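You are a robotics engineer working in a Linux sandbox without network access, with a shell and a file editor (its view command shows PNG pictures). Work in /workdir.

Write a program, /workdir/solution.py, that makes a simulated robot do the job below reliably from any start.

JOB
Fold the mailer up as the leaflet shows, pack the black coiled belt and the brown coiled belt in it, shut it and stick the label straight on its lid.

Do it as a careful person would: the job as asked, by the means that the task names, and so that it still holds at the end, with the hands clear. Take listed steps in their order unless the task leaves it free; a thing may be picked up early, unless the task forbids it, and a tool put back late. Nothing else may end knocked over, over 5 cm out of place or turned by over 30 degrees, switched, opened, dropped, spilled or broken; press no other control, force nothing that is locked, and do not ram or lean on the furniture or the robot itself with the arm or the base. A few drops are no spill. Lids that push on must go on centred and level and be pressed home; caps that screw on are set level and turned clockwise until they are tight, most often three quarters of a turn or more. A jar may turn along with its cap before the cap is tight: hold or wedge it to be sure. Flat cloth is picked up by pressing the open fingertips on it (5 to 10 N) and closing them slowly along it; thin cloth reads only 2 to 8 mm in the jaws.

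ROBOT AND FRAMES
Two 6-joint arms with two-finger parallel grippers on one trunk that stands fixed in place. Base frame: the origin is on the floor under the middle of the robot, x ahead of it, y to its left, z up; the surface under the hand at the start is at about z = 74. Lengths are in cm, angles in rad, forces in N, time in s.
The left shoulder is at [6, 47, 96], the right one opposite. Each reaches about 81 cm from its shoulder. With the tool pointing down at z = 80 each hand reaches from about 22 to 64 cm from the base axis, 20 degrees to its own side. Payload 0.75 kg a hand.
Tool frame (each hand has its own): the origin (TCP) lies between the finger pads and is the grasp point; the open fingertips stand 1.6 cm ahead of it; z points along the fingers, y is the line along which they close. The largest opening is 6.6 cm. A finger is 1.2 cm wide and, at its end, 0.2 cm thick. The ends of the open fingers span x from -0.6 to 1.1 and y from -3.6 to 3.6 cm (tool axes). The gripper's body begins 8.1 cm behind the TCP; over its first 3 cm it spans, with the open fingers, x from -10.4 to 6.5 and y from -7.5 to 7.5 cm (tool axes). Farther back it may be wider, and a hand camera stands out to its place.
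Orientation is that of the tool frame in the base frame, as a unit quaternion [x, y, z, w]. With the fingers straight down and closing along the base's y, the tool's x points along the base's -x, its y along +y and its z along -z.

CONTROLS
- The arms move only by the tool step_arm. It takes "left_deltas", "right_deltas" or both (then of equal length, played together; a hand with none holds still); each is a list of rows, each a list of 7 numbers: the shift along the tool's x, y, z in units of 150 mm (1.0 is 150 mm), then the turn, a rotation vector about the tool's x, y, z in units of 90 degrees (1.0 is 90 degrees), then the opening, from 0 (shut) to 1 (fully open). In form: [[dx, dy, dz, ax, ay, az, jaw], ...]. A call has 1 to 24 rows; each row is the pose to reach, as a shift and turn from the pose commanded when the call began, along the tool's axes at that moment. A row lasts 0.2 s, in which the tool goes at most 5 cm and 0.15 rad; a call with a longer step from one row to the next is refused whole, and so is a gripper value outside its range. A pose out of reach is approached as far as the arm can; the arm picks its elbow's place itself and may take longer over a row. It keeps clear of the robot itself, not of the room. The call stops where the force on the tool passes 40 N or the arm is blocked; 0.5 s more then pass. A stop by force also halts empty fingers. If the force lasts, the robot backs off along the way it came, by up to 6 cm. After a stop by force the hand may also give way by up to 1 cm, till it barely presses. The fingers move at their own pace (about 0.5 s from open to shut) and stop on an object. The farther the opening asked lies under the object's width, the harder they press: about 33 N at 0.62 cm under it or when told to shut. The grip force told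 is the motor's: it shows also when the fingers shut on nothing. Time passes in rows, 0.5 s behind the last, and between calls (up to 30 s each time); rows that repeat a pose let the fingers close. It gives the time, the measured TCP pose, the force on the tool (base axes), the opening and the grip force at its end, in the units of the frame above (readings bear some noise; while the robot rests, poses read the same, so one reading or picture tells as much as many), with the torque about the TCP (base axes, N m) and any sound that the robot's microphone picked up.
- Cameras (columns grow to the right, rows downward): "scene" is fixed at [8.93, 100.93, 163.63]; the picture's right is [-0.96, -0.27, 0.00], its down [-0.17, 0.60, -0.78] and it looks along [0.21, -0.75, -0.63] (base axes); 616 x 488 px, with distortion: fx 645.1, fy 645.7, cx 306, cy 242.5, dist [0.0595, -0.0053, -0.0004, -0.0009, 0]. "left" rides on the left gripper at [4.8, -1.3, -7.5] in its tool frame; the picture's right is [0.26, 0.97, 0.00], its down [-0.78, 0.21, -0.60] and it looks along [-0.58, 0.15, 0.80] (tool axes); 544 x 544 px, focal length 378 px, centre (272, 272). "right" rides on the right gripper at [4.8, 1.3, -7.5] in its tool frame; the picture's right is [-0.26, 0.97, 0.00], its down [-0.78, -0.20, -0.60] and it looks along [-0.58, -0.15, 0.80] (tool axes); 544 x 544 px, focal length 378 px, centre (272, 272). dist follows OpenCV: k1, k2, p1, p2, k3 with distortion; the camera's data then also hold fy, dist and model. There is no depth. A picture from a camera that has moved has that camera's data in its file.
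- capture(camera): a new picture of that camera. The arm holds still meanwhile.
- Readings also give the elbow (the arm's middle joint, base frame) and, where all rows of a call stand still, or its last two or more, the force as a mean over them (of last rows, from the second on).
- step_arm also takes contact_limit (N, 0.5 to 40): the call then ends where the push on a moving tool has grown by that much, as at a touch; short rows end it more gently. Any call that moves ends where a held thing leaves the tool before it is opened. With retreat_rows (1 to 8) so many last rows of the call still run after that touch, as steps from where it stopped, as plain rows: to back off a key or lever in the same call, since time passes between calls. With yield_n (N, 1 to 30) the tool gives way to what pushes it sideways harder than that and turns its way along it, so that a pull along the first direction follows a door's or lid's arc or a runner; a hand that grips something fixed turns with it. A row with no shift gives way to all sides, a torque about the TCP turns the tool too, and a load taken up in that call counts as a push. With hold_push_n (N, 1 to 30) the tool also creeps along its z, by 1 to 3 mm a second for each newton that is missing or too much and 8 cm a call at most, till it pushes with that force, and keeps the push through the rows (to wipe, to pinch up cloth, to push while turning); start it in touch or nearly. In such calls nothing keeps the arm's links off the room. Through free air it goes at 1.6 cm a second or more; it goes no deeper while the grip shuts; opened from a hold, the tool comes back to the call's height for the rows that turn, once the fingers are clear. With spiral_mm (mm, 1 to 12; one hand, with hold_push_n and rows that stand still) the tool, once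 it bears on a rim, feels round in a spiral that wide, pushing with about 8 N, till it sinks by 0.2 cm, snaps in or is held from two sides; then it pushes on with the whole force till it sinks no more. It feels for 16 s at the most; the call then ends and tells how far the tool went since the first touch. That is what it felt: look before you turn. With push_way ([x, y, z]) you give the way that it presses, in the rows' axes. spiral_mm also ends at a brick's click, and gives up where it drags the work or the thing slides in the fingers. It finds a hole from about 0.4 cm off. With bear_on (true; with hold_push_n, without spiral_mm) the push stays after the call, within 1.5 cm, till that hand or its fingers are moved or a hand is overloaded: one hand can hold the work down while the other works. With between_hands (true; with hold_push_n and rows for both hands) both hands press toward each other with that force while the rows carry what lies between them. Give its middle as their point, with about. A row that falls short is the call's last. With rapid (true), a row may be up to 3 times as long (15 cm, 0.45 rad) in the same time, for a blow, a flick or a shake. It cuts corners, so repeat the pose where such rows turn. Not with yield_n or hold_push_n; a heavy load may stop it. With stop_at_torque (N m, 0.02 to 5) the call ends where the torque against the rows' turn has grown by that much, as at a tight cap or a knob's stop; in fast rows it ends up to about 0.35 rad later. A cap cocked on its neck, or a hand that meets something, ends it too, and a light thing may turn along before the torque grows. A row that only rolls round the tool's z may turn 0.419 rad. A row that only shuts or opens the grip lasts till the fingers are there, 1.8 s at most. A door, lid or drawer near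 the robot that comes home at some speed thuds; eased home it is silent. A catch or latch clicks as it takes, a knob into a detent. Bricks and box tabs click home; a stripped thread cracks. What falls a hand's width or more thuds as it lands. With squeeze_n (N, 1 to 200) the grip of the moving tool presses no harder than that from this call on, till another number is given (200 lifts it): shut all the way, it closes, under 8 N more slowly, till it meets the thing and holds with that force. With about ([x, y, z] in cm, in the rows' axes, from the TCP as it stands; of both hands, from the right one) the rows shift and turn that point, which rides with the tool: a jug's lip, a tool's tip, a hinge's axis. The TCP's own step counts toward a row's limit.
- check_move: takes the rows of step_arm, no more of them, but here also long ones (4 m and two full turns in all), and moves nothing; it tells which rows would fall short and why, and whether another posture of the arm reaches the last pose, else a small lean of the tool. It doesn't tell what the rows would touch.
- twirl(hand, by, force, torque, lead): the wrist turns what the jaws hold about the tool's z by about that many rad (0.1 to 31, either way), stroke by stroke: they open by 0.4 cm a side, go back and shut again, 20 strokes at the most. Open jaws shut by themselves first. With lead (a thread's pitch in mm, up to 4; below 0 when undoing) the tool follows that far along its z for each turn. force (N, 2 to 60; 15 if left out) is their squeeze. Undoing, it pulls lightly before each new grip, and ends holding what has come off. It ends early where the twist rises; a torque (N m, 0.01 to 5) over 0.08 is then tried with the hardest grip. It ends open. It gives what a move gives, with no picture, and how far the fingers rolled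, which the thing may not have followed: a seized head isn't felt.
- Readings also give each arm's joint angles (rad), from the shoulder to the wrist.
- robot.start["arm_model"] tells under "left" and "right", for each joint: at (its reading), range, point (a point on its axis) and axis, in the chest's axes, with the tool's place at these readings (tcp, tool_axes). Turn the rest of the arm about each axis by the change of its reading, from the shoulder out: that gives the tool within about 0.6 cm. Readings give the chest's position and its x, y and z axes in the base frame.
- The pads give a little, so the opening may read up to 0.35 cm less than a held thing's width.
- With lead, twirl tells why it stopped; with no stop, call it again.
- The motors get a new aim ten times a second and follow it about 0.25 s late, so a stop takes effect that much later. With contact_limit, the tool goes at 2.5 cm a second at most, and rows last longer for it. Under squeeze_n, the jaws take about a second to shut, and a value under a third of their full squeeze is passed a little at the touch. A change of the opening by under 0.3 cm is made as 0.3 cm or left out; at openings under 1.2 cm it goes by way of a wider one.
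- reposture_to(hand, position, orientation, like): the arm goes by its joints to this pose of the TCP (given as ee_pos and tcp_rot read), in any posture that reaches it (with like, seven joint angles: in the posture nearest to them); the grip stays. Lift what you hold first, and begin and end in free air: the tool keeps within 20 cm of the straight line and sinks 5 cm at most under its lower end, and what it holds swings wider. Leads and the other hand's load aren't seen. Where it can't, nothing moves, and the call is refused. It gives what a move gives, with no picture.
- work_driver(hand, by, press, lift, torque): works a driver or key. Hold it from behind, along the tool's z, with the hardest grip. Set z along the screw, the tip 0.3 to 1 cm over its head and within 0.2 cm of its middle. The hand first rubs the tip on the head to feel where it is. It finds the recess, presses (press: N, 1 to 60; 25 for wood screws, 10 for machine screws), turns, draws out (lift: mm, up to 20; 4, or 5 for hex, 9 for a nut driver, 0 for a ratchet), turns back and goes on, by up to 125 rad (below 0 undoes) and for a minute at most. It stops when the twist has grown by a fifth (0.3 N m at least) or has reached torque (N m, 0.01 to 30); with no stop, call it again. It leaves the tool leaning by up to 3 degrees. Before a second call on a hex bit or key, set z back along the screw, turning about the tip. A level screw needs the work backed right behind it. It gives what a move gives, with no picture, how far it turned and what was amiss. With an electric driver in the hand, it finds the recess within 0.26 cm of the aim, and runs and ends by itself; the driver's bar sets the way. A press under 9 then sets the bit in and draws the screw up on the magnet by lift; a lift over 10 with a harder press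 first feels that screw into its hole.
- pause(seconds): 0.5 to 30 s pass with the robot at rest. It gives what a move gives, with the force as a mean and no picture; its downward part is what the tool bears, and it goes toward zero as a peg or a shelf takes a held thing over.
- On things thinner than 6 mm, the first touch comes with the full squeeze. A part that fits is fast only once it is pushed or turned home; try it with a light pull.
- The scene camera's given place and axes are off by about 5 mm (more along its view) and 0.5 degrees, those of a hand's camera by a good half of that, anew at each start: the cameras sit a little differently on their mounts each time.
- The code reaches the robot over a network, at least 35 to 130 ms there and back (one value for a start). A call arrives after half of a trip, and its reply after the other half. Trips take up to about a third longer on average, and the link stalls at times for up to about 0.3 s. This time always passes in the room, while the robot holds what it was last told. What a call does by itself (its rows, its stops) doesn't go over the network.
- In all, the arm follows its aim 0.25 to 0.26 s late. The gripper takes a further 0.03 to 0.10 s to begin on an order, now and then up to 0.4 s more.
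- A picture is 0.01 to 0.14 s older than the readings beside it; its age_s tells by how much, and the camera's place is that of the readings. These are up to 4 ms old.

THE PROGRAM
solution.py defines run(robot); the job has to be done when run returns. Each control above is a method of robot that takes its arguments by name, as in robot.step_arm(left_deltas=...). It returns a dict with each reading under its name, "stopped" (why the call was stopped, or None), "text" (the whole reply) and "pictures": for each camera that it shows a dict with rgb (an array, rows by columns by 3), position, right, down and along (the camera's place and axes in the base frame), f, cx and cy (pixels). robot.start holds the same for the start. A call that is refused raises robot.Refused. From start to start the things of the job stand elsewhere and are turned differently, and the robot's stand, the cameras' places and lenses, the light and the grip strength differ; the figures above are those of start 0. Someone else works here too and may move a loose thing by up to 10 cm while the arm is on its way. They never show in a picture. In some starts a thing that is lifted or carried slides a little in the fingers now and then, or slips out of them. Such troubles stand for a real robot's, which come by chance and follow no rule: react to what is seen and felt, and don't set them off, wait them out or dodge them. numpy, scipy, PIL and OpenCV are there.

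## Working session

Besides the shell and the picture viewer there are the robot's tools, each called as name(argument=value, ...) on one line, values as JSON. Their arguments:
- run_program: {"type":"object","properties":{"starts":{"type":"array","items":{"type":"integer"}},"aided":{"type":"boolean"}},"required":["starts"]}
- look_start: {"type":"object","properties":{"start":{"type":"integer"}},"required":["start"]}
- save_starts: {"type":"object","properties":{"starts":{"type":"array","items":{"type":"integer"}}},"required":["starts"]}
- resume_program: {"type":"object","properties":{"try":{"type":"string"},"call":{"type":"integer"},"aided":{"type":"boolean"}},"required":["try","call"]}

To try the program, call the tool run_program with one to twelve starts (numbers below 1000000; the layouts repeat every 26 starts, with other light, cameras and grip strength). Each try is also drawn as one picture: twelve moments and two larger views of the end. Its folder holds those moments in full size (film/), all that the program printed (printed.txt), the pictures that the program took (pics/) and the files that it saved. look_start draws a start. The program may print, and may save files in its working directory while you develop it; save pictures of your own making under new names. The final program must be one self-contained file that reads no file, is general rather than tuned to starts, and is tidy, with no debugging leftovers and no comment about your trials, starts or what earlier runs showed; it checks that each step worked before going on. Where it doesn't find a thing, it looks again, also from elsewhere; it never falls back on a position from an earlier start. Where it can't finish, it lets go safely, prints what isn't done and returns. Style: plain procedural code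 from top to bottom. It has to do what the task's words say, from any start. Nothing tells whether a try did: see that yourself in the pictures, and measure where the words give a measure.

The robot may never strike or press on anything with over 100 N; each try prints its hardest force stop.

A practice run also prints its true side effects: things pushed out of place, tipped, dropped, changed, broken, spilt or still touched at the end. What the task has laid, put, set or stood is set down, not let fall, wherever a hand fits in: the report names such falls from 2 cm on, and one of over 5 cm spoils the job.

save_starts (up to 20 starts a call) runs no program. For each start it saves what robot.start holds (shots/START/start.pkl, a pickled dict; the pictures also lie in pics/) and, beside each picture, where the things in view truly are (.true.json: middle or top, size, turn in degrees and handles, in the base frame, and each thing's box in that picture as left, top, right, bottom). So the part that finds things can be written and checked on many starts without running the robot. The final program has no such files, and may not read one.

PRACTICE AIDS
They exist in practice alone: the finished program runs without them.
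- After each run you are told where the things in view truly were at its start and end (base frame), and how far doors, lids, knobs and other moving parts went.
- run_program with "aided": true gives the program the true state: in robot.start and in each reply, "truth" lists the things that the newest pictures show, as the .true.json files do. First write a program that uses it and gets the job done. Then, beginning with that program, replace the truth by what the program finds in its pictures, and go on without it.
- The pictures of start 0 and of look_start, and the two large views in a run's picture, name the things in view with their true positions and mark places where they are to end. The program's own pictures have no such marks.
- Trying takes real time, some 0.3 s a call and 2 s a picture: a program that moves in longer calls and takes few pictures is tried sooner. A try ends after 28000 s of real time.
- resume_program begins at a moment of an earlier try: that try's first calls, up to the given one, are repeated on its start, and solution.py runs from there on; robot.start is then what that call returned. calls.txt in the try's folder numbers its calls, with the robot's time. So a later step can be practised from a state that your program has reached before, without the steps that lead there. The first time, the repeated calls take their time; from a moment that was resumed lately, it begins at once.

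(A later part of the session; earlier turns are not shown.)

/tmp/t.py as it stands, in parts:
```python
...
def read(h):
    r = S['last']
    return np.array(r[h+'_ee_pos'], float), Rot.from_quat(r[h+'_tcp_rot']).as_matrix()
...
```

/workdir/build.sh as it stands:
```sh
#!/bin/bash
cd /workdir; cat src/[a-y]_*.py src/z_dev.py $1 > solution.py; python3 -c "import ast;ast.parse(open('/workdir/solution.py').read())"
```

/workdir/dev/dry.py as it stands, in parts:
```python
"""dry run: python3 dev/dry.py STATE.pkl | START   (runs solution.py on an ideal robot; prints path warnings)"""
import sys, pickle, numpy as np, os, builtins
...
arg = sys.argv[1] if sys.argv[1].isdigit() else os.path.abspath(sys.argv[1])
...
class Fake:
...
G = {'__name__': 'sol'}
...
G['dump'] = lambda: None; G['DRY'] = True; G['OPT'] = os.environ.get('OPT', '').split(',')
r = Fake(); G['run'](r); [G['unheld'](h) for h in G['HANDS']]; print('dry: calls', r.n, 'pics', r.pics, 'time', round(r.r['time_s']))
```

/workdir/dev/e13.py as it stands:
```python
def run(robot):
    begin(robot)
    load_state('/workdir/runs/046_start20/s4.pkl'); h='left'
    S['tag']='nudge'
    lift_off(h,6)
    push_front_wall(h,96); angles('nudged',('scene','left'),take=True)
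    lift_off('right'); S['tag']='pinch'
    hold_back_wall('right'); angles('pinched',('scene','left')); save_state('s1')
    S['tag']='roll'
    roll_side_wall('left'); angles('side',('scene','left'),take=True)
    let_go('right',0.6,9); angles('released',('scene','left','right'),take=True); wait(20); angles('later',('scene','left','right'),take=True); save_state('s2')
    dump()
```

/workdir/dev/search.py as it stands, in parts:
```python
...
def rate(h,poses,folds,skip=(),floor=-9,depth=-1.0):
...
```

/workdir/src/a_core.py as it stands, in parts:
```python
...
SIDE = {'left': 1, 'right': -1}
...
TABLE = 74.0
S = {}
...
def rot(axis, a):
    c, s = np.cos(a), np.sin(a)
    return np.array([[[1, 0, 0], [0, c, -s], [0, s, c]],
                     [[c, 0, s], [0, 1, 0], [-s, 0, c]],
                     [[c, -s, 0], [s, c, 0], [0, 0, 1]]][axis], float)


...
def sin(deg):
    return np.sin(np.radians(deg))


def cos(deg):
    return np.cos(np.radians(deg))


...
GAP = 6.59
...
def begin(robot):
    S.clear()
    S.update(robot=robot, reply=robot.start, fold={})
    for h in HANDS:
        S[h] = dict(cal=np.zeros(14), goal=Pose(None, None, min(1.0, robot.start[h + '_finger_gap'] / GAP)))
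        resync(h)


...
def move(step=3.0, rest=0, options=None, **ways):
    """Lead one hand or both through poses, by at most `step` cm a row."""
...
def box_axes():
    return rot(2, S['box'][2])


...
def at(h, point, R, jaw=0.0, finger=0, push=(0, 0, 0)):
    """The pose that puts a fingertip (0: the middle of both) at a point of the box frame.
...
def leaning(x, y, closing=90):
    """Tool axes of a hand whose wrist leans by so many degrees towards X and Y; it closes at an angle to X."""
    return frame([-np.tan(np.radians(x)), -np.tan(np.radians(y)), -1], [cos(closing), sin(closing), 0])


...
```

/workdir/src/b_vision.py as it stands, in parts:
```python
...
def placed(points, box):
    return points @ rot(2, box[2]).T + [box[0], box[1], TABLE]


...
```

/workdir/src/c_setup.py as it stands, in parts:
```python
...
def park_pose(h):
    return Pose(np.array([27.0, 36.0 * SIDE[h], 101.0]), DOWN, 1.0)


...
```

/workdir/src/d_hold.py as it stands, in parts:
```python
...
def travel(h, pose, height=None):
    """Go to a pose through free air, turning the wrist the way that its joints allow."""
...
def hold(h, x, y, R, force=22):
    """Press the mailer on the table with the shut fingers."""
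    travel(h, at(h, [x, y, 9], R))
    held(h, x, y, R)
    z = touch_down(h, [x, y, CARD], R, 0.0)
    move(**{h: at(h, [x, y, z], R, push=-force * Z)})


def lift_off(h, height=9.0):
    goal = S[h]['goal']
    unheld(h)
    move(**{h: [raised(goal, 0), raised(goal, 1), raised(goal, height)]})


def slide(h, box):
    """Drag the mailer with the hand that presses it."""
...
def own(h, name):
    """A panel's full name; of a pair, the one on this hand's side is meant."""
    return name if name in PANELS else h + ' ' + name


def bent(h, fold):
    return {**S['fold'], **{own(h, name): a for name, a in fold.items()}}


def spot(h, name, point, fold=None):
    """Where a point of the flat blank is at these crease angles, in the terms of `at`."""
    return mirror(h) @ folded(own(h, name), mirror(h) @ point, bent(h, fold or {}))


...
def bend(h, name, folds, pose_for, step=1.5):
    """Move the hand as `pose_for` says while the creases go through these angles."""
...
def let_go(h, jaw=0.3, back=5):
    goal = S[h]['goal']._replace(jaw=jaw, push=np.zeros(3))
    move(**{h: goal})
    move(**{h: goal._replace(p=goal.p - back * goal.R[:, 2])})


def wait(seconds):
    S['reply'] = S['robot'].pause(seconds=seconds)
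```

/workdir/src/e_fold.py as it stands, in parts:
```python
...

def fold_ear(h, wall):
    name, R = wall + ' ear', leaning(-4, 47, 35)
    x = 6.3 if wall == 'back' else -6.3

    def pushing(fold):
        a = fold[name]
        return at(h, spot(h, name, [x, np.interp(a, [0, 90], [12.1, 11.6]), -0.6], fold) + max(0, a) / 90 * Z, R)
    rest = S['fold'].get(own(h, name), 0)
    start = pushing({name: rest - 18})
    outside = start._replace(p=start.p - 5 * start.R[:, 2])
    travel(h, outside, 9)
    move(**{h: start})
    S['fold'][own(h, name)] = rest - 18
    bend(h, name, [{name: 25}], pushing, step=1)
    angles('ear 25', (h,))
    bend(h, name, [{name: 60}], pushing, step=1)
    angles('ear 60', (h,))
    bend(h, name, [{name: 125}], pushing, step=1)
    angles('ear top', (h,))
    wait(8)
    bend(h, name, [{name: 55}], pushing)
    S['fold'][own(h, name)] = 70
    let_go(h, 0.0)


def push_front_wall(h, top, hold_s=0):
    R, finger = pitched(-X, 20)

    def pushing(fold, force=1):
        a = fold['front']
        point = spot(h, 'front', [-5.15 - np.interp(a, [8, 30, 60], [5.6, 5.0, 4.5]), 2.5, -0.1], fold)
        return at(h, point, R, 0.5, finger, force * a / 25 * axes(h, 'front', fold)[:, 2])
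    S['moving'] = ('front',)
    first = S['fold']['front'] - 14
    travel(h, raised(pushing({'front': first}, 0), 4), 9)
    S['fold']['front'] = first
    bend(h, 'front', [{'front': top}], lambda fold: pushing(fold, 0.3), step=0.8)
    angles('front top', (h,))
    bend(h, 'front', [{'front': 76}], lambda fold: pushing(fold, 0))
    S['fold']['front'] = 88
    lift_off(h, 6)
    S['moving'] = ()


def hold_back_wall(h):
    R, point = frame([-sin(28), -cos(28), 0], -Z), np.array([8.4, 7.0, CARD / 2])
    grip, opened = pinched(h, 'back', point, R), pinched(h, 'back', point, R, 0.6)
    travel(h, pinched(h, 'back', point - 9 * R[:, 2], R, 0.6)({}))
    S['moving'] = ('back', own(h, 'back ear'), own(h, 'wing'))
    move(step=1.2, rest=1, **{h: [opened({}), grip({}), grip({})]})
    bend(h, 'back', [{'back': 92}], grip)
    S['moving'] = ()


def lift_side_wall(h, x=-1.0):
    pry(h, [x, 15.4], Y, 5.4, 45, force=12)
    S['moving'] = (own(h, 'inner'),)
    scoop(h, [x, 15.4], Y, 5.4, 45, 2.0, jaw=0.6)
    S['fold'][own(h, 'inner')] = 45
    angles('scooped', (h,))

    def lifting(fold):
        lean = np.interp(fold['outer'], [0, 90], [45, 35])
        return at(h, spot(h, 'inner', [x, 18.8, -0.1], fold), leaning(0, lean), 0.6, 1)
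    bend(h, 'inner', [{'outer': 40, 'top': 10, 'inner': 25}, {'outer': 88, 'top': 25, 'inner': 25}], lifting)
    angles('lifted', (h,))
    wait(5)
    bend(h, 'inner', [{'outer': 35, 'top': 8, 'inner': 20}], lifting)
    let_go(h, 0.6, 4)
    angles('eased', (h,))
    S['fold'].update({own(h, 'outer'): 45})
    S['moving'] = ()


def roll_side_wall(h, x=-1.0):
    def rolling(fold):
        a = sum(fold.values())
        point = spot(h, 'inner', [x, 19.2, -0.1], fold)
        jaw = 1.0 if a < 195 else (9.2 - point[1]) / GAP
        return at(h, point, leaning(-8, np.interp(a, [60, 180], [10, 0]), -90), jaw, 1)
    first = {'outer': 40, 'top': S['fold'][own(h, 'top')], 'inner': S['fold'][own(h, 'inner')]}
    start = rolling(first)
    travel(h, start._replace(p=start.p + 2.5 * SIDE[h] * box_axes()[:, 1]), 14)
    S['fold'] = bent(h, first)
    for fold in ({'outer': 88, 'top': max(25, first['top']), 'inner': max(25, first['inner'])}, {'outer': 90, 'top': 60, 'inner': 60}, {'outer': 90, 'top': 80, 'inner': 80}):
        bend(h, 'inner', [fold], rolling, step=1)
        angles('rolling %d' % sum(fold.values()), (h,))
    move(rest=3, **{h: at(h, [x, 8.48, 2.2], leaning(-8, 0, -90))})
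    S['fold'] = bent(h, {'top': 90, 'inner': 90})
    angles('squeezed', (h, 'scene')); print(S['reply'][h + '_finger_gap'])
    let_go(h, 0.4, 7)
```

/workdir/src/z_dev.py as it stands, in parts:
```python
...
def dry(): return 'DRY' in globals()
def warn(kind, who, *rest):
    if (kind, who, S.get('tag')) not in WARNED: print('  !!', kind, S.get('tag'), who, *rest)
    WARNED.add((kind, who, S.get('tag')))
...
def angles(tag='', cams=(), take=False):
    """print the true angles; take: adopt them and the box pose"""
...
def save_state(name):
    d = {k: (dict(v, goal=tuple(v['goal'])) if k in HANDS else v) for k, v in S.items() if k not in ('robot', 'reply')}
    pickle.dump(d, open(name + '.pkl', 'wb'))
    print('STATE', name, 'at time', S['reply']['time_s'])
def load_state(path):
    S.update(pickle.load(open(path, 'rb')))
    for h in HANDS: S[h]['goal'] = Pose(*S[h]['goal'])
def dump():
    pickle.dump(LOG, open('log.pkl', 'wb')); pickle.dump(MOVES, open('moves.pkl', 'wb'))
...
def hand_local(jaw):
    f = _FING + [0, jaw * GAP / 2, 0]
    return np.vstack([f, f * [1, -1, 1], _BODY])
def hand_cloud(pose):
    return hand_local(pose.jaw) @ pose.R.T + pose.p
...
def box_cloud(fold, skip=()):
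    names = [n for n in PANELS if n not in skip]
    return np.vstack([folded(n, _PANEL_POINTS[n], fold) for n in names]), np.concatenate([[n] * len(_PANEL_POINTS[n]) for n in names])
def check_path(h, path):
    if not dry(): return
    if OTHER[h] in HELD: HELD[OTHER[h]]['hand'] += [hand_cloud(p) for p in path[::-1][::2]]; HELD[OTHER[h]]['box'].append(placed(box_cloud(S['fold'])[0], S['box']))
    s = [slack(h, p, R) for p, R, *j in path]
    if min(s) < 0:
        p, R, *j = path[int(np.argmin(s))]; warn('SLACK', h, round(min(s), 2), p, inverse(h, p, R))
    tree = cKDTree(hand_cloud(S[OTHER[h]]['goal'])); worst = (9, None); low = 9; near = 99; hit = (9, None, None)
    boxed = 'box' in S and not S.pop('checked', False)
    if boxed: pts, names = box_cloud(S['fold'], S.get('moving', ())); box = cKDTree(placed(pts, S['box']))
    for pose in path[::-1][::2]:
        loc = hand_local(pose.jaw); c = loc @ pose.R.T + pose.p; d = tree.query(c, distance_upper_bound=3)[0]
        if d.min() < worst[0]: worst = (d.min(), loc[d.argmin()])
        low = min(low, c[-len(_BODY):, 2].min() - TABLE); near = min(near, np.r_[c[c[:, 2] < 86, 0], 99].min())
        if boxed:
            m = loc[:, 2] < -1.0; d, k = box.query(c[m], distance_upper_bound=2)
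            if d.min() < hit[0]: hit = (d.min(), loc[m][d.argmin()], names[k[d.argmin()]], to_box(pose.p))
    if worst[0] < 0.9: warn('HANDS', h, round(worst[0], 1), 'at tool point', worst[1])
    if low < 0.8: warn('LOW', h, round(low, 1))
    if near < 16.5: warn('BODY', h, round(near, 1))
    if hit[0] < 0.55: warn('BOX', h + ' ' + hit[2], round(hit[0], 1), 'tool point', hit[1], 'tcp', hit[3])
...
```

```bash
cd /workdir && python3 - <<'EOF'
s=open('src/z_dev.py').read()
s=s.replace("def check_path(h, path):\n    if not dry(): return\n","""OBST = []
def obstacle_gap(c):
    best = (9, None)
    for name, centre, yaw, half, top in OBST:
        q = abs((c[:, :2] - centre) @ rot(2, yaw)[:2, :2])
        side = np.linalg.norm(q, axis=1) - half if np.isscalar(half) else np.linalg.norm(np.maximum(q - half, 0), axis=1)
        d = np.hypot(np.maximum(side, 0), np.maximum(c[:, 2] - TABLE - top, 0))
        if d.min() < best[0]: best = (d.min(), name, d.argmin())
    return best
def check_path(h, path):
    if not dry(): return
    for pose in path[::-1][::2]:
        d = obstacle_gap(hand_cloud(pose))
        if d[0] < 0.8: warn('OBST', h + ' ' + d[1], round(d[0], 1), 'tool point', hand_local(pose.jaw)[d[2]], 'tcp', pose.p); break
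    if 'box' in S:
        d = obstacle_gap(placed(box_cloud(S['fold'])[0], S['box']))
        if d[0] < 0.5: warn('OBST', 'mailer ' + d[1], round(d[0], 1))
""")
open('src/z_dev.py','w').write(s)
s=open('dev/dry.py').read()
s=s.replace("r = Fake(); G['run']","""import json, glob, re
n = arg if arg.isdigit() else int(re.search(r'start(\\d+)', arg).group(1)) % 26
seen_things = {(t['name'], round(t['centre'][0])): t for f in glob.glob('/workdir/shots/%s/pics/*.true.json' % n) for t in (lambda d: d if isinstance(d, list) else d['things'])(json.load(open(f))) if 'centre' in t}
for t in seen_things.values():
    c = np.array(t['centre'][:2])
    if t['name'] == 'coiled belt': G['OBST'].append(('belt', c, 0, 3.0, 1.8))
    if t['name'] == 'label':
        a = np.radians(t['yaw'] + 90); u = np.array([np.cos(a), np.sin(a)]); G['OBST'].append(('feeder', c + 3.2 * u, a, np.array([7.3, 5.9]), 7.6))
r = Fake(); G['run']""")
open('dev/dry.py','w').write(s)
s=open('src/e_fold.py').read()
s=s.replace("point - 9 * R[:, 2]","point - 7.5 * R[:, 2]")
open('src/e_fold.py','w').write(s)
EOF
sed -i "s/lift_off('right'); S\['tag'\]='pinch'/slide('right',np.array([40,9,0.])); lift_off('right'); angles('slid',('scene','right'),take=True); S['tag']='pinch'/" dev/e13.py; ./build.sh dev/e13.py && python3 dev/dry.py runs/046_start20/s4.pkl
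```

```text
  !! HANDS nudge right 0.6 at tool point [ 6.5   2.14 -7.  ]
  !! HANDS pinch right 0.1 at tool point [ 4.55  3.   -7.  ]
  !! LOW pinch right 0.8
  !! BOX pinch right right back ear 0.1 tool point [ 0.16  0.   -1.44] tcp [ 6.44 -8.31  4.24] {'front': 88, 'back': 73, 'lfe': 74, 'lbe': 70, 'rfe': -10, 'rbe': -1, 'rw': 0, 'ro': 0, 'rt': 0, 'lo': 51, 'lt': 35, 'li': 58}
  !! BOX roll right right back ear 0.1 tool point [ 0.16  0.   -1.44] tcp [ 5.   -8.31  4.44] {'front': 88, 'back': 92, 'lfe': 74, 'lbe': 70, 'rfe': -10, 'rbe': -1, 'rw': 0, 'ro': 0, 'rt': 0, 'lo': 48, 'lt': 35, 'li': 58}
  !! BOX roll left left top 0.5 tool point [-1.4  -1.82 -1.44] tcp [-1.54  7.38  5.11] {'front': 88, 'back': 92, 'lfe': 74, 'lbe': 70, 'rfe': -10, 'rbe': -1, 'rw': 0, 'ro': 0, 'rt': 0, 'lo': 90, 'lt': 70, 'li': 70}
dry: calls 19 pics 0 time 65
```

```bash
cd /workdir && sed -i "s/    lift_off('right'); angles('slid'/XX/; s/; slide('right'/; slide('right'/; s/    slide('right',np.array(\[40,9,0.\]))/    travel(h,park_pose(h)); slide('right',np.array([40,9,0.]))/" dev/e13.py; grep -n slide dev/e13.py; ./build.sh dev/e13.py && python3 dev/dry.py runs/046_start20/s4.pkl | cut -c1-120
```

```text
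7:    travel(h,park_pose(h)); slide('right',np.array([40,9,0.])); lift_off('right'); angles('slid',('scene','right'),take=True); S['tag']='pinch'
  !! LOW pinch right 0.8
  !! BOX pinch right right back ear 0.1 tool point [ 0.16  0.   -1.44] tcp [ 6.44 -8.31  4.24] {'front': 88, 'back': 73,
  !! BOX roll right right back ear 0.1 tool point [ 0.16  0.   -1.44] tcp [ 5.   -8.31  4.44] {'front': 88, 'back': 92, 
  !! BOX roll left left top 0.5 tool point [-1.4  -1.82 -1.44] tcp [-1.54  7.38  5.11] {'front': 88, 'back': 92, 'lfe': 
dry: calls 21 pics 0 time 72
```

resume_program(try="046_start20", call=207, aided=true)

```text
start 20: the program ran to its end; ended at 478 s after 42 calls; force stops 1, the hardest at 48 N; side effects: none; picture: runs/049_start20/film.png
truly, at the start (base frame, cm): mailer middle [33.8, 1.6, 74.1], turned -84.0 degrees; coiled belt middle [61.7, 25.5, 74.9], turned -159.0 degrees; mailer inside top [34.2, 1.7, 74.3], turned -84.0 degrees; coiled belt middle [31.9, 36.9, 74.9], turned 130.0 degrees; label middle [37.5, -29.2, 81.5], turned -101.0 degrees; mailer left inner wall middle [32.0, 19.8, 74.1], turned to -0.0 degrees (shut 90.0, open 0.0); mailer left wall top middle [32.3, 16.6, 74.1], turned to -0.0 degrees (shut 90.0, open 0.0); mailer left back ear middle [40.7, 13.1, 74.1], turned to 0.0 degrees (shut 90.0, open 0.0); mailer left outer wall middle [32.6, 13.4, 74.1], turned to -0.0 degrees (shut 90.0, open 0.0); coiled belt middle [48.4, 30.8, 74.9], turned -130.0 degrees; mailer left lid wing middle [48.8, 13.0, 74.1], turned to 0.0 degrees (shut 90.0, open 0.0); mailer right front ear middle [26.9, -9.9, 74.1], turned to -0.0 degrees (shut 90.0, open 0.0); mailer left front ear middle [24.8, 11.5, 74.1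], turned to -0.0 degrees (shut 90.0, open 0.0); mailer right outer wall middle [35.0, -10.1, 74.1], turned to -0.0 degrees (shut 90.0, open 0.0); mailer right wall top middle [35.3, -13.4, 74.1], turned to -0.0 degrees (shut 90.0, open 0.0); mailer front wall middle [25.8, 0.8, 74.1], turned to 0.0 degrees (shut 90.0, open 0.0)
truly, at the end (base frame, cm): mailer middle [42.0, 8.1, 74.1], turned -97.0 degrees; coiled belt middle [61.7, 25.5, 74.9], turned -159.0 degrees; mailer inside top [42.3, 8.1, 74.3], turned -97.0 degrees; coiled belt middle [31.9, 36.9, 74.9], turned 130.0 degrees; label middle [37.5, -29.2, 81.5], turned -101.0 degrees; mailer left inner wall middle [43.3, 18.6, 80.7], turned to 58.4 degrees (shut 90.0, open 0.0); mailer right lid wing middle [47.6, -2.5, 84.9], turned to 0.1 degrees (shut 90.0, open 0.0); mailer right back ear middle [46.2, -3.3, 76.9], turned to -1.1 degrees (shut 90.0, open 0.0); mailer left front ear middle [39.9, 17.3, 77.2], turned to 80.1 degrees (shut 90.0, open 0.0); mailer left wall top middle [43.6, 20.9, 78.8], turned to 40.7 degrees (shut 90.0, open 0.0); mailer right inner wall middle [39.7, -10.0, 74.2], turned to -0.0 degrees (shut 90.0, open 0.0); mailer left outer wall middle [43.3, 18.9, 76.3], turned to 46.5 degrees (shut 90.0, open 0.0); mailer left lid wing middle [50.1, 17.0, 84.9], turned to 0.0 degrees (shut 90.0, open 0.0); mailer left back ear middle [46.5, 16.6, 77.3], turned to 77.2 degrees (shut 90.0, open 0.0); mailer right outer wall middle [40.5, -3.6, 74.2], turned to 0.4 degrees (shut 90.0, open 0.0); mailer front wall middle [36.5, 8.8, 77.1], turned to 83.9 degrees (shut 90.0, open 0.0)
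truly, parts that move: mailer left inner wall turns from 90 (shut) to 0 (open) degrees: -0 at the start, -0 to 88.8 on the way, 58.4 at the end; mailer left wall top turns from 90 (shut) to 0 (open) degrees: -0 at the start, -0 to 68 on the way, 40.7 at the end; mailer left back ear turns from 90 (shut) to 0 (open) degrees: 0 at the start, 0 to 88.2 on the way, 77.2 at the end; mailer left outer wall turns from 90 (shut) to 0 (open) degrees: -0 at the start, -0 to 68.9 on the way, 46.5 at the end; mailer left lid wing turns from 90 (shut) to 0 (open) degrees: 0 at the start, 0 to 0 on the way, 0 at the end; mailer right front ear turns from 90 (shut) to 0 (open) degrees: -0 at the start, -10.2 to -0 on the way, -10.2 at the end; mailer left front ear turns from 90 (shut) to 0 (open) degrees: -0 at the start, -0 to 126.3 on the way, 80.1 at the end; mailer right outer wall turns from 90 (shut) to 0 (open) degrees: -0 at the start, -0 to 0.5 on the way, 0.4 at the end
front top t=409 (0.0 0.0 0.1 y0 t0) front=93 back=69 lfe=88 lbe=67 lo=46 li=58 rfe=-10 rbe=-1
nudged t=412 (0.0 0.0 0.1 y0 t0) front=85 back=69 lfe=81 lo=46 lt=35 li=58 rfe=-10 rbe=-1
slid t=423 (-0.7 1.1 0.1 y-3 t0) front=84 back=69 lfe=80 lbe=67 li=58 rfe=-10 rbe=-1
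pinched t=433 (-0.1 0.1 0.2 y0 t0) front=84 back=91 lfe=79 lbe=86 rfe=-10 rbe=-1
STATE s1 at time 432.9
rolling 180 t=445 (-0.1 0.1 0.2 y0 t1) back=91 lfe=80 lbe=87 lo=51 lt=34 li=58 rbe=-1
rolling 210 t=447 (0.3 -0.2 0.2 y0 t0) front=80 back=92 lfe=97 lbe=88 lo=61 lt=68 li=45 rbe=-1
  ** roll t=449 stopped in row 4 (left hand) : the force on the tool passed its limit at 48 N (the readings are from after the stop); the
rolling 250 t=449 (0.5 -0.3 0.2 y0 t0) front=81 back=91 lfe=95 lbe=88 lo=60 lt=64 li=50 rbe=-1
squeezed t=451 (0.5 -0.3 0.2 y0 t0) front=85 back=91 lfe=121 lbe=88 lo=67 lt=29 li=88 rbe=-1
0.0
side t=453 (0.4 -0.2 0.2 y0 t0) back=91 lfe=80 lbe=86 lo=46 lt=41 li=58 rbe=-1
released t=456 (0.0 0.0 0.1 y0 t0) front=84 lfe=80 lbe=77 lo=46 lt=41 li=58 rbe=-1
later t=477 (0.0 0.0 0.1 y0 t0) front=84 lfe=80 lbe=77 lo=46 lt=41 li=58 rbe=-1
STATE s2 at time 477.1
```

```bash
cd /workdir && python3 - <<'EOF'
s=open('src/e_fold.py').read()
a=s.index('def roll_side_wall(')
t='''def roll_side_wall(h, x=-1.0):
    def rolling(along, lean):
        def pose_for(fold):
            point = spot(h, 'inner', [x, 15.4 + along(fold), -0.1], fold)
            jaw = np.interp(fold['top'] + fold['inner'], [110, 125], [1, (9.2 - point[1]) / GAP])
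            return at(h, point, leaning(-8, lean(fold), -90), jaw, 1)
        return pose_for
    top, inner = S['fold'][own(h, 'top')], S['fold'][own(h, 'inner')]
    first = {'outer': 36, 'top': top, 'inner': inner}
    up = {'outer': 93, 'top': max(25, top + 5), 'inner': max(25, inner + 5)}
    bent_by = up['top'] + up['inner']
    raising = rolling(lambda fold: 1.4, lambda fold: np.interp(fold['outer'], [36, 93], [12, 0]))
    turning = rolling(lambda fold: np.interp(fold['top'] + fold['inner'], [bent_by, 126], [1.4, 3.9]), lambda fold: 0)
    start = raising(first)
    travel(h, start._replace(p=start.p + 2.5 * SIDE[h] * box_axes()[:, 1]), 14)
    S['fold'] = bent(h, first)
    bend(h, 'inner', [up], raising, step=1)
    angles('up', (h,))
    bend(h, 'inner', [{'outer': 91, 'top': 63, 'inner': 63}], turning, step=1)
    angles('over', (h,))
    bend(h, 'inner', [{'outer': 90, 'top': 80, 'inner': 80}], turning, step=1)
    angles('down', (h,))
    move(rest=3, **{h: at(h, [x, 8.48, 2.2], leaning(-8, 0, -90))})
    S['fold'] = bent(h, {'top': 90, 'inner': 90})
    angles('squeezed', (h, 'scene')); print(S['reply'][h + '_finger_gap'])
    let_go(h, 0.4, 7)
'''
open('src/e_fold.py','w').write(s[:a]+t)
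EOF
cat > dev/e14.py <<'EOF'
def run(robot):
    begin(robot)
    load_state('/workdir/runs/049_start20/s1.pkl'); h='left'
    S['tag']='roll'
    roll_side_wall('left'); angles('side',('scene','left'),take=True); save_state('s1')
    let_go('right',0.6,7); angles('released',('scene','left','right'),take=True); wait(20); angles('later',('scene','left','right'),take=True); save_state('s2')
    dump()
EOF
./build.sh dev/e14.py && python3 dev/dry.py runs/049_start20/s1.pkl | cut -c1-120; grep -E " 43[23]\.[0-9] s" runs/049_start20/calls.txt
```

```text
  !! SLACK roll left -0.12 [42.48 27.28 80.38] [-0.42  0.39  2.   -0.28  0.58  3.07]
  !! BOX roll right right back ear 0.1 tool point [ 0.16  0.   -1.44] tcp [ 5.   -8.31  4.44] {'front': 84, 'back': 92, 
  !! BOX roll left left outer 0.5 tool point [-0.88 -1.79 -1.44] tcp [-1.54  7.41  4.86] {'front': 84, 'back': 92, 'lid'
dry: calls 10 pics 0 time 41
223 432.9 s step_arm
224 433.1 s capture
225 433.2 s capture
```

```bash
cd /workdir && python3 - <<'EOF'
s=open('src/e_fold.py').read()
s=s.replace("def rolling(along, lean):","def rolling(along):").replace("leaning(-8, lean(fold), -90)","leaning(-8, 0, -90)").replace(", lambda fold: np.interp(fold['outer'], [36, 93], [12, 0]))",")").replace("[1.4, 3.9]), lambda fold: 0)","[1.4, 3.9]))")
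open('src/e_fold.py','w').write(s)
EOF
./build.sh dev/e14.py && python3 dev/dry.py runs/049_start20/s1.pkl | cut -c1-120
```

```text
  !! BOX roll right right back ear 0.1 tool point [ 0.16  0.   -1.44] tcp [ 5.   -8.31  4.44] {'front': 84, 'back': 92, 
  !! BOX roll left left outer 0.5 tool point [-0.88 -1.79 -1.44] tcp [-1.54  7.41  4.86] {'front': 84, 'back': 92, 'lid'
dry: calls 10 pics 0 time 40
```

resume_program(try="049_start20", call=225, aided=true)

```text
start 20: the program ran to its end; ended at 478 s after 24 calls; force stops 0; side effects: none; picture: runs/050_start20/film.png
truly, at the start (base frame, cm): mailer middle [33.8, 1.6, 74.1], turned -84.0 degrees; coiled belt middle [61.7, 25.5, 74.9], turned -159.0 degrees; mailer inside top [34.2, 1.7, 74.3], turned -84.0 degrees; coiled belt middle [31.9, 36.9, 74.9], turned 130.0 degrees; label middle [37.5, -29.2, 81.5], turned -101.0 degrees; mailer left inner wall middle [32.0, 19.8, 74.1], turned to -0.0 degrees (shut 90.0, open 0.0); mailer left wall top middle [32.3, 16.6, 74.1], turned to -0.0 degrees (shut 90.0, open 0.0); mailer left back ear middle [40.7, 13.1, 74.1], turned to 0.0 degrees (shut 90.0, open 0.0); mailer left outer wall middle [32.6, 13.4, 74.1], turned to -0.0 degrees (shut 90.0, open 0.0); coiled belt middle [48.4, 30.8, 74.9], turned -130.0 degrees; mailer left lid wing middle [48.8, 13.0, 74.1], turned to 0.0 degrees (shut 90.0, open 0.0); mailer right front ear middle [26.9, -9.9, 74.1], turned to -0.0 degrees (shut 90.0, open 0.0); mailer left front ear middle [24.8, 11.5, 74.1], turned to -0.0 degrees (shut 90.0, open 0.0); mailer right outer wall middle [35.0, -10.1, 74.1], turned to -0.0 degrees (shut 90.0, open 0.0); mailer right wall top middle [35.3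, -13.4, 74.1], turned to -0.0 degrees (shut 90.0, open 0.0); mailer front wall middle [25.8, 0.8, 74.1], turned to 0.0 degrees (shut 90.0, open 0.0)
truly, at the end (base frame, cm): mailer middle [41.2, 8.6, 74.1], turned -96.0 degrees; coiled belt middle [61.7, 25.5, 74.9], turned -159.0 degrees; mailer inside top [41.6, 8.6, 74.3], turned -96.0 degrees; coiled belt middle [31.9, 36.9, 74.9], turned 130.0 degrees; label middle [37.5, -29.2, 81.5], turned -101.0 degrees; mailer left inner wall middle [42.3, 19.1, 81.2], turned to 71.4 degrees (shut 90.0, open 0.0); mailer right lid wing middle [47.0, -1.9, 84.9], turned to 0.1 degrees (shut 90.0, open 0.0); mailer right back ear middle [45.6, -2.7, 76.9], turned to -1.1 degrees (shut 90.0, open 0.0); mailer left wall top middle [42.5, 21.2, 79.1], turned to 18.1 degrees (shut 90.0, open 0.0); mailer left front ear middle [39.0, 17.6, 77.1], turned to 83.0 degrees (shut 90.0, open 0.0); mailer left lid wing middle [49.1, 17.7, 84.9], turned to -1.5 degrees (shut 90.0, open 0.0); mailer right wall top middle [39.6, -6.4, 74.2], turned to 0.0 degrees (shut 90.0, open 0.0); mailer left outer wall middle [42.3, 19.2, 76.5], turned to 51.2 degrees (shut 90.0, open 0.0); mailer left back ear middle [45.5, 17.1, 77.3], turned to 79.2 degrees (shut 90.0, open 0.0); mailer right inner wall middle [39.2, -9.6, 74.3], turned to -0.0 degrees (shut 90.0, open 0.0); mailer right outer wall middle [39.9, -3.1, 74.2], turned to 0.7 degrees (shut 90.0, open 0.0)
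truly, parts that move: mailer left inner wall turns from 90 (shut) to 0 (open) degrees: -0 at the start, -0 to 125.7 on the way, 71.4 at the end; mailer left wall top turns from 90 (shut) to 0 (open) degrees: -0 at the start, -4.6 to 42.2 on the way, 18.1 at the end; mailer left back ear turns from 90 (shut) to 0 (open) degrees: 0 at the start, 0 to 97.8 on the way, 79.2 at the end; mailer left outer wall turns from 90 (shut) to 0 (open) degrees: -0 at the start, -0 to 90.7 on the way, 51.2 at the end; mailer left lid wing turns from 90 (shut) to 0 (open) degrees: 0 at the start, -1.5 to 0 on the way, -1.5 at the end; mailer right front ear turns from 90 (shut) to 0 (open) degrees: -0 at the start, -10.2 to -0 on the way, -10.2 at the end; mailer left front ear turns from 90 (shut) to 0 (open) degrees: -0 at the start, -0 to 133.4 on the way, 83 at the end; mailer right outer wall turns from 90 (shut) to 0 (open) degrees: -0 at the start, -0 to 0.9 on the way, 0.7 at the end
up t=445 (-0.1 0.1 0.2 y0 t0) back=91 lfe=85 lbe=88 lo=71 lt=42 li=69 rfe=-10 rbe=-1
over t=447 (0.0 0.0 0.2 y0 t0) front=89 back=91 lfe=133 lbe=90 lw=-1 lo=90 lt=34 li=81 rbe=-1
down t=449 (0.2 -0.2 0.2 y0 t0) front=86 back=91 lfe=116 lbe=98 lw=-1 lo=91 lt=-3 li=121 rbe=-1
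squeezed t=450 (0.3 -0.2 0.2 y0 t0) front=86 back=91 lfe=110 lbe=92 lw=-1 lo=90 lt=-5 li=126 rfe=-10 rbe=-1
3.61
side t=453 (-0.4 0.3 0.3 y0 t1) back=91 lfe=83 lbe=87 lw=-2 lo=52 lt=18 li=72 rfe=-10 rbe=-1
STATE s1 at time 453.2
released t=456 (0.0 0.0 0.1 y0 t0) front=86 lfe=83 lbe=79 lw=-2 lo=51 lt=18 li=71 rbe=-1
later t=477 (0.0 0.0 0.1 y0 t0) lfe=83 lbe=79 lw=-2 lo=51 lt=18 li=71 rbe=-1
STATE s2 at time 477.1
```

```bash
cd /workdir && python3 - <<'EOF'
s=open('src/e_fold.py').read()
s=s.replace("lambda fold: 1.4","lambda fold: 2.8").replace("[1.4, 3.9]","[2.8, 3.9]")
s=s.replace("    S['fold'].update({own(h, 'outer'): 45})","    S['fold'] = bent(h, {'outer': 50, 'top': 5, 'inner': 8})")
open('src/e_fold.py','w').write(s)
EOF
cat > dev/e14.py <<'EOF'
def run(robot):
    begin(robot)
    load_state('/workdir/runs/046_start20/s3.pkl'); h='left'
    S['tag']='lift'; S['fold']['back']=74
    lift_side_wall(h); lift_off(h,6); S['fold']['front']=73
    S['tag']='nudge'
    push_front_wall(h,96); 
    travel(h,park_pose(h)); slide('right',np.array([40,9,0.])); lift_off('right'); angles('slid',('scene','right'),take=True); S['tag']='pinch'
    hold_back_wall('right'); angles('pinched',('scene','left')); save_state('s0')
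    S['tag']='roll'
    roll_side_wall('left'); angles('side',('scene','left'),take=True); save_state('s1')
    let_go('right',0.6,7); angles('released',('scene','left','right'),take=True); wait(20); angles('later',('scene','left','right'),take=True); save_state('s2')
    dump()
EOF
./build.sh dev/e14.py && python3 dev/dry.py runs/046_start20/s3.pkl | cut -c1-120; grep -E " 337\.[0-9] s" runs/046_start20/calls.txt
```

```text
  !! BOX pinch right right back ear 0.1 tool point [ 0.16  0.   -1.44] tcp [ 6.12 -8.31  4.33] {'front': 88, 'back': 77,
  !! BOX roll right right back ear 0.1 tool point [ 0.16  0.   -1.44] tcp [ 5.   -8.31  4.44] {'front': 88, 'back': 92, 
  !! BOX roll left left outer 0.5 tool point [-0.88 -1.79 -1.44] tcp [-1.54  7.41  4.86] {'front': 88, 'back': 92, 'lfe'
dry: calls 38 pics 0 time 110
168 337.2 s step_arm
169 337.4 s capture
170 337.5 s capture
```

resume_program(try="046_start20", call=170, aided=true)

```text
start 20: the program ran to its end; ended at 454 s after 60 calls; force stops 0; side effects: none; picture: runs/051_start20/film.png
truly, at the start (base frame, cm): mailer middle [33.8, 1.6, 74.1], turned -84.0 degrees; coiled belt middle [61.7, 25.5, 74.9], turned -159.0 degrees; mailer inside top [34.2, 1.7, 74.3], turned -84.0 degrees; coiled belt middle [31.9, 36.9, 74.9], turned 130.0 degrees; label middle [37.5, -29.2, 81.5], turned -101.0 degrees; mailer left inner wall middle [32.0, 19.8, 74.1], turned to -0.0 degrees (shut 90.0, open 0.0); mailer left wall top middle [32.3, 16.6, 74.1], turned to -0.0 degrees (shut 90.0, open 0.0); mailer left back ear middle [40.7, 13.1, 74.1], turned to 0.0 degrees (shut 90.0, open 0.0); mailer left outer wall middle [32.6, 13.4, 74.1], turned to -0.0 degrees (shut 90.0, open 0.0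); coiled belt middle [48.4, 30.8, 74.9], turned -130.0 degrees; mailer left lid wing middle [48.8, 13.0, 74.1], turned to 0.0 degrees (shut 90.0, open 0.0); mailer right front ear middle [26.9, -9.9, 74.1], turned to -0.0 degrees (shut 90.0, open 0.0); mailer left front ear middle [24.8, 11.5, 74.1], turned to -0.0 degrees (shut 90.0, open 0.0); mailer right outer wall middle [35.0, -10.1, 74.1], turned to -0.0 degrees (shut 90.0, open 0.0); mailer right wall top middle [35.3, -13.4, 74.1], turned to -0.0 degrees (shut 90.0, open 0.0); mailer front wall middle [25.8, 0.8, 74.1], turned to 0.0 degrees (shut 90.0, open 0.0)
truly, at the end (base frame, cm): mailer middle [41.3, 7.9, 74.1], turned -96.0 degrees; coiled belt middle [61.7, 25.5, 74.9], turned -159.0 degrees; mailer inside top [41.7, 7.9, 74.3], turned -96.0 degrees; coiled belt middle [31.9, 36.9, 74.9], turned 130.0 degrees; label middle [37.5, -29.2, 81.5], turned -101.0 degrees; mailer left inner wall middle [42.4, 18.2, 80.8], turned to 64.6 degrees (shut 90.0, open 0.0); mailer right lid wing middle [47.1, -2.6, 84.9], turned to 0.1 degrees (shut 90.0, open 0.0); mailer right back ear middle [45.8, -3.3, 76.9], turned to -1.1 degrees (shut 90.0, open 0.0); mailer left wall top middle [42.7, 20.6, 79.0], turned to 33.9 degrees (shut 90.0, open 0.0); mailer left front ear middle [38.5, 17.4, 77.4], turned to 73.4 degrees (shut 90.0, open 0.0); mailer left lid wing middle [49.3, 17.0, 84.9], turned to -0.9 degrees (shut 90.0, open 0.0); mailer right wall top middle [39.7, -7.1, 74.2], turned to 0.2 degrees (shut 90.0, open 0.0); mailer left outer wall middle [42.5, 18.7, 76.4], turned to 49.0 degrees (shut 90.0, open 0.0); mailer left back ear middle [45.7, 16.5, 77.3], turned to 78.3 degrees (shut 90.0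, open 0.0); mailer right outer wall middle [40.1, -3.8, 74.2], turned to 0.7 degrees (shut 90.0, open 0.0); mailer right inner wall middle [39.4, -10.2, 74.3], turned to 0.1 degrees (shut 90.0, open 0.0)
truly, parts that move: mailer left inner wall turns from 90 (shut) to 0 (open) degrees: -0 at the start, -0.2 to 122 on the way, 64.6 at the end; mailer left wall top turns from 90 (shut) to 0 (open) degrees: -0 at the start, -0 to 66.3 on the way, 33.9 at the end; mailer left back ear turns from 90 (shut) to 0 (open) degrees: 0 at the start, -16.5 to 114.5 on the way, 78.3 at the end; mailer left outer wall turns from 90 (shut) to 0 (open) degrees: -0 at the start, -0 to 93.8 on the way, 49 at the end; mailer left lid wing turns from 90 (shut) to 0 (open) degrees: 0 at the start, -0.9 to 0 on the way, -0.9 at the end; mailer right front ear turns from 90 (shut) to 0 (open) degrees: -0 at the start, -10.2 to -0 on the way, -10.2 at the end; mailer left front ear turns from 90 (shut) to 0 (open) degrees: -0 at the start, -10.2 to 111.5 on the way, 73.4 at the end; mailer right outer wall turns from 90 (shut) to 0 (open) degrees: -0 at the start, -0 to 1.7 on the way, 0.7 at the end
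   pry in 0.5 angle 30.5 r -0.71
scooped t=361 (0.0 -0.1 0.1 y0 t0) front=81 back=74 lfe=65 lbe=67 lo=12 lt=9 li=6 rfe=-10 rbe=-1
lifted t=365 (0.0 -0.1 0.1 y0 t0) front=73 back=70 lfe=100 lbe=98 lo=93 lt=16 li=11 rfe=-10 rbe=-1
eased t=376 (0.0 -0.1 0.1 y0 t0) front=73 back=70 lfe=72 lo=50 lt=5 li=1 rfe=-10 rbe=-1
front top t=385 (0.0 -0.1 0.1 y0 t0) front=93 back=70 lfe=88 lbe=67 lo=44 lt=5 rfe=-10 rbe=-1
slid t=399 (-0.5 0.8 0.1 y-3 t0) front=84 back=70 lfe=79 lbe=67 rfe=-10 rbe=-1
pinched t=409 (-0.2 -0.0 0.2 y0 t0) front=84 back=91 lfe=78 lbe=86 rfe=-10 rbe=-1
STATE s0 at time 409.3
up t=421 (0.1 -0.4 0.2 y0 t0) back=91 lfe=91 lbe=90 lo=90 lt=32 li=18 rbe=-1
over t=423 (0.1 -0.3 0.2 y0 t0) front=74 back=91 lfe=88 lbe=89 lo=87 lt=66 li=59 rbe=-1
down t=425 (0.1 -0.3 0.2 y0 t0) front=74 back=91 lfe=89 lbe=89 lo=89 lt=58 li=97 rbe=-1
squeezed t=427 (0.1 -0.3 0.2 y0 t0) front=74 back=91 lfe=90 lbe=90 lo=90 lt=57 li=122 rbe=-1
0.8
side t=430 (-0.4 0.1 0.5 y0 t2) back=91 lfe=74 lbe=87 lo=50 lt=34 li=65 rfe=-10 rbe=-1 ro=2
STATE s1 at time 429.5
released t=432 (-0.1 -0.1 0.1 y0 t0) front=75 lfe=73 lbe=78 lo=49 lt=34 li=65 rbe=-1
later t=453 (0.0 0.0 0.1 y0 t0) lfe=73 lbe=78 lo=49 lt=34 li=65 rbe=-1
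STATE s2 at time 453.4
```

```bash
cd /workdir && cat > dev/s1.py <<'EOF'
exec(open('/workdir/dev/search.py').read())
h='left'
for back in (78,56):
  for wall,x,other in (('back',6.3,{'left front ear':88}),('front',-6.3,{'left back ear':-15})):
    name=wall+' ear'
    S['fold']={'front':78,'back':back,**other}
    fs=[{name:a} for a in (100,125,152)]
    out=[];best=0.2
    for lx in range(-30,31,10):
        for ly in range(15,66,8):
            for c in range(-180,180,15):
                R=leaning(lx,ly,c)
                poses=[at(h,spot(h,name,[x+np.sign(x)*0.6,11.9,-0.6],f),R) for f in fs]
                v,t=rate(h,poses,[bent(h,f) for f in fs],skip=(),floor=best*0.7,depth=-0.5)
                if t: out.append((min(v,2),lx,ly,c,t)); best=max(best,min(v,2))
    print(wall,back)
    for o in sorted(out,reverse=True)[:6]: print('%.1f'%o[0],o[1:4],o[4])
EOF
time python3 dev/s1.py
```

```text
back 78
1.3 (-20, 55, 30) slack 0.39 low 1.7 x 33 box 1.3 [-2.6   4.22 -7.4 ] q3 [-1.98 -1.98 -1.95] q5 [2.4  2.37 2.31]
1.3 (-30, 55, 30) slack 0.31 low 1.7 x 32 box 1.3 [ 0.86 -2.19 -3.98] q3 [-2.28 -2.28 -2.26] q5 [2.64 2.62 2.57]
1.3 (-20, 47, 105) slack 0.29 low 2.5 x 34 box 1.3 [-1.4  -1.17 -1.44] q3 [-1.9  -1.88 -1.82] q5 [0.91 0.86 0.78]
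1.3 (-20, 55, 45) slack 0.39 low 1.5 x 33 box 1.3 [-2.6   2.4  -4.49] q3 [-1.98 -1.98 -1.95] q5 [2.23 2.2  2.15]
1.3 (-30, 55, 15) slack 0.17 low 1.7 x 32 box 1.3 [-2.6   5.91 -7.4 ] q3 [-2.28 -2.28 -2.26] q5 [2.78 2.76 2.72]
1.3 (-20, 47, 45) slack 0.29 low 2.9 x 33 box 1.3 [ 1.95 -2.19 -3.98] q3 [-1.89 -1.87 -1.81] q5 [2.06 2.01 1.93]
front 78
1.5 (20, 55, 30) slack 0.36 low 1.5 x 32 box 1.5 [-2.6  7.6 -7.4] q3 [-1.38 -1.39 -1.42] q5 [1.86 1.84 1.85]
1.4 (10, 55, 30) slack 0.40 low 1.6 x 31 box 1.4 [ 1.2  -1.17 -1.44] q3 [-1.52 -1.54 -1.58] q5 [2.01 1.99 1.99]
1.4 (10, 55, 15) slack 0.40 low 1.8 x 31 box 1.4 [-2.6  7.6 -7.4] q3 [-1.53 -1.54 -1.58] q5 [2.19 2.17 2.18]
1.3 (10, 55, 45) slack 0.40 low 1.7 x 31 box 1.3 [ 1.2  -1.17 -1.44] q3 [-1.52 -1.54 -1.57] q5 [1.78 1.76 1.77]
1.3 (10, 47, 30) slack 0.43 low 3.1 x 31 box 1.3 [-2.6  7.6 -7.4] q3 [-1.3  -1.31 -1.34] q5 [1.7  1.67 1.67]
1.3 (10, 47, 45) slack 0.43 low 3.4 x 31 box 1.3 [ 1.2  -1.17 -1.44] q3 [-1.3  -1.31 -1.33] q5 [1.45 1.42 1.42]
back 56
2.0 (-10, 47, -120) slack 0.40 low 3.0 x 33 box 2.2 [ 1.2  -1.17 -1.44] q3 [-1.51 -1.5  -1.46] q5 [-1.68 -1.73 -1.78]
2.0 (-10, 47, -135) slack 0.40 low 2.2 x 35 box 2.0 [ 2.6  -5.91 -7.4 ] q3 [-1.51 -1.5  -1.46] q5 [-1.44 -1.49 -1.54]
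2.0 (-20, 55, 75) slack 0.39 low 2.1 x 35 box 2.0 [-1.4   1.17 -1.44] q3 [-1.9  -1.91 -1.89] q5 [1.69 1.66 1.63]
2.0 (-20, 55, 60) slack 0.39 low 2.0 x 35 box 2.2 [-1.4   1.17 -1.44] q3 [-1.91 -1.91 -1.89] q5 [1.96 1.93 1.89]
2.0 (-20, 55, 45) slack 0.39 low 2.1 x 34 box 2.2 [ 6.5   2.14 -7.  ] q3 [-1.91 -1.91 -1.89] q5 [2.16 2.13 2.09]
2.0 (-20, 47, 135) slack 0.30 low 3.0 x 34 box 2.1 [ 2.12  2.4  -4.49] q3 [-1.81 -1.79 -1.75] q5 [ 0.08  0.04 -0.01]
front 56
1.9 (30, 39, 120) slack 0.28 low 2.2 x 35 box 1.9 [ 1.2  -1.17 -1.44] q3 [-0.89 -0.9  -0.91] q5 [-0.68 -0.71 -0.72]
1.8 (30, 39, -135) slack 0.29 low 3.1 x 33 box 1.8 [ 1.2   1.17 -1.44] q3 [-0.9  -0.9  -0.92] q5 [-2.32 -2.35 -2.37]
1.8 (20, 47, 30) slack 0.37 low 3.0 x 32 box 1.8 [ 1.2  -1.17 -1.44] q3 [-1.17 -1.17 -1.2 ] q5 [1.55 1.53 1.52]
1.8 (20, 47, 15) slack 0.38 low 2.9 x 32 box 1.8 [-1.2   0.   -0.93] q3 [-1.17 -1.17 -1.2 ] q5 [1.79 1.76 1.75]
1.7 (30, 39, -120) slack 0.22 low 3.2 x 32 box 1.7 [-1.4   1.17 -1.44] q3 [-0.9  -0.9  -0.92] q5 [-2.69 -2.72 -2.73]
1.7 (30, 47, -60) slack 0.31 low 2.5 x 34 box 1.7 [-1.4  -1.17 -1.44] q3 [-1.07 -1.08 -1.1 ] q5 [2.6  2.57 2.57]
real	0m19.095s
user	0m19.076s
sys	0m0.104s
```

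```bash
cd /workdir && python3 - <<'EOF'
s=open('src/e_fold.py').read()
a=s.index('def fold_ear('); b=s.index('def push_front_wall(')
t='''def fold_ear(h, wall, top=160):
    name, out = wall + ' ear', 1 if wall == 'back' else -1

    def pushing(fold):
        a = fold[name]
        point = [out * np.interp(a, [30, 120], [6.3, 7.0]), np.interp(a, [0, 90], [12.1, 11.8]), -0.6]
        R = leaning(np.interp(a, [60, 120], [-4, -17 * out]), 48, 35)
        return at(h, spot(h, name, point, fold) + np.clip(a / 150, 0, 0.5) * Z, R)
    rest = S['fold'].get(own(h, name), 0)
    start = pushing({name: rest - 18})
    outside = start._replace(p=start.p - 5 * start.R[:, 2])
    travel(h, outside, 9)
    move(**{h: start})
    S['fold'][own(h, name)] = rest - 18
    bend(h, name, [{name: 60}, {name: top}], pushing, step=1)
    angles('ear top', (h,))
    wait(8)
    bend(h, name, [{name: 72}], pushing)
    S['fold'][own(h, name)] = 88
    let_go(h, 0.0)


def right_wall(h, wall):
    out = 1 if wall == 'back' else -1

    def pushing(fold):
        return at(h, spot(h, wall, [out * 9.0, 7.2, -0.5], fold), leaning(12 * out, 48, 35))
    start = pushing({wall: 55})
    travel(h, start._replace(p=start.p - 4 * start.R[:, 2]))
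    move(**{h: start})
    S['fold'][wall] = 55
    bend(h, wall, [{wall: 95}], pushing, step=0.6)
    angles('righted', (h,))
    bend(h, wall, [{wall: 70}], pushing)
    S['fold'][wall] = 86
    let_go(h, 0.0)


'''
open('src/e_fold.py','w').write(s[:a]+t+s[b:])
EOF
cat > dev/e11.py <<'EOF'
def run(robot):
    begin(robot)
    load_state('/workdir/runs/044_start20/s2.pkl'); h='left'
    S['tag']='ears'; S['region']=([-2,0],[4,6])
    hold('right',-1,6,leaning(0,34,115),force=28)
    for w in ('back','front'):
        S['tag']=w+' ear'; fold_ear(h,w); S['tag']=w+' righting'; right_wall(h,w)
    angles('ears',('scene','left'),take=True); save_state('s3')
    S['tag']='lift'; lift_side_wall(h); save_state('s4')
    S['tag']='roll'; roll_side_wall('left'); angles('side',('scene','left'),take=True); save_state('s5')
    dump()
EOF
./build.sh dev/e11.py && python3 dev/dry.py runs/044_start20/s2.pkl | cut -c1-200
```

```text
  !! BOX back ear left left back ear 0.2 tool point [ 0.16 -1.17 -1.44] tcp [ 8.   12.08  2.2 ]
  !! BOX back righting left left wing 0.2 tool point [ 0.25 -2.6  -5.  ] tcp [8.25 8.21 4.21]
  !! BOX back righting right lid 0.2 tool point [-2.6   7.6  -8.37] tcp [-0.73 -7.05  1.38] {'front': 86, 'back': 88, 'lfe': -10, 'lbe': 88, 'rfe': -10, 'rw': 0, 'lo': 0}
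  !! BOX front ear left left wing 0.2 tool point [-1.4  -0.58 -1.44] tcp [ 5.49 12.59  9.  ]
  !! BOX roll left left outer 0.5 tool point [-0.88 -1.79 -1.44] tcp [-1.54  7.41  4.86] {'front': 86, 'back': 86, 'lfe': 88, 'lbe': 88, 'rfe': -10, 'rw': 0, 'lo': 90, 'lt': 72, 'li': 72}
dry: calls 53 pics 0 time 118
```

```bash
cd /workdir && python3 - <<'EOF'
s=open('src/e_fold.py').read()
s=s.replace("""[out * 9.0, 7.2, -0.5], fold), leaning(12 * out, 48, 35))
    start = pushing({wall: 55})
    travel(h, start._replace(p=start.p - 4 * start.R[:, 2]))
    move(**{h: start})
    S['fold'][wall] = 55
""","""[out * 8.6, 7.4, -0.5], fold), leaning(25 * out if out > 0 else -12, 52, 35))
    start = pushing({wall: 62})
    travel(h, start._replace(p=start.p - 6 * start.R[:, 2]))
    move(**{h: start})
    S['fold'][wall] = 62
""").replace("    S['fold'][wall] = 86\n    let_go(h, 0.0)","    S['fold'][wall] = 86\n    let_go(h, 0.0, 10)")
open('src/e_fold.py','w').write(s)
EOF
sed -i "s/hold('right',-1,6,leaning(0,34,115)/hold('right',-1.5,6,leaning(-4,35,112)/" dev/e11.py; ./build.sh dev/e11.py && python3 dev/dry.py runs/044_start20/s2.pkl | cut -c1-200
```

```text
  !! BOX back ear left left back ear 0.2 tool point [ 0.16 -1.17 -1.44] tcp [ 8.   12.08  2.2 ]
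  !! BOX back righting left left wing 0.1 tool point [-2.6  -5.07 -8.37] tcp [7.93 8.45 4.05]
  !! BOX back righting right right wing 0.4 tool point [ -2.6   7.6 -10.3] tcp [-1.31 -7.06  1.36] {'front': 86, 'back': 95, 'lfe': -10, 'lbe': 88, 'rfe': -10, 'rw': 0, 'lo': 0}
  !! BOX front ear left left front ear 0.3 tool point [-1.4   0.58 -1.44] tcp [-7.54 12.36  2.43]
  !! BOX front righting right right front ear 0.4 tool point [ 2.8 -2.6 -5. ] tcp [-1.31 -7.06  1.36] {'front': 90, 'back': 86, 'lfe': 88, 'lbe': 88, 'rfe': -10, 'rw': 0, 'lo': 0}
  !! BOX roll left left outer 0.5 tool point [-0.88 -1.79 -1.44] tcp [-1.54  7.41  4.86] {'front': 86, 'back': 86, 'lfe': 88, 'lbe': 88, 'rfe': -10, 'rw': 0, 'lo': 90, 'lt': 72, 'li': 72}
dry: calls 53 pics 0 time 120
```

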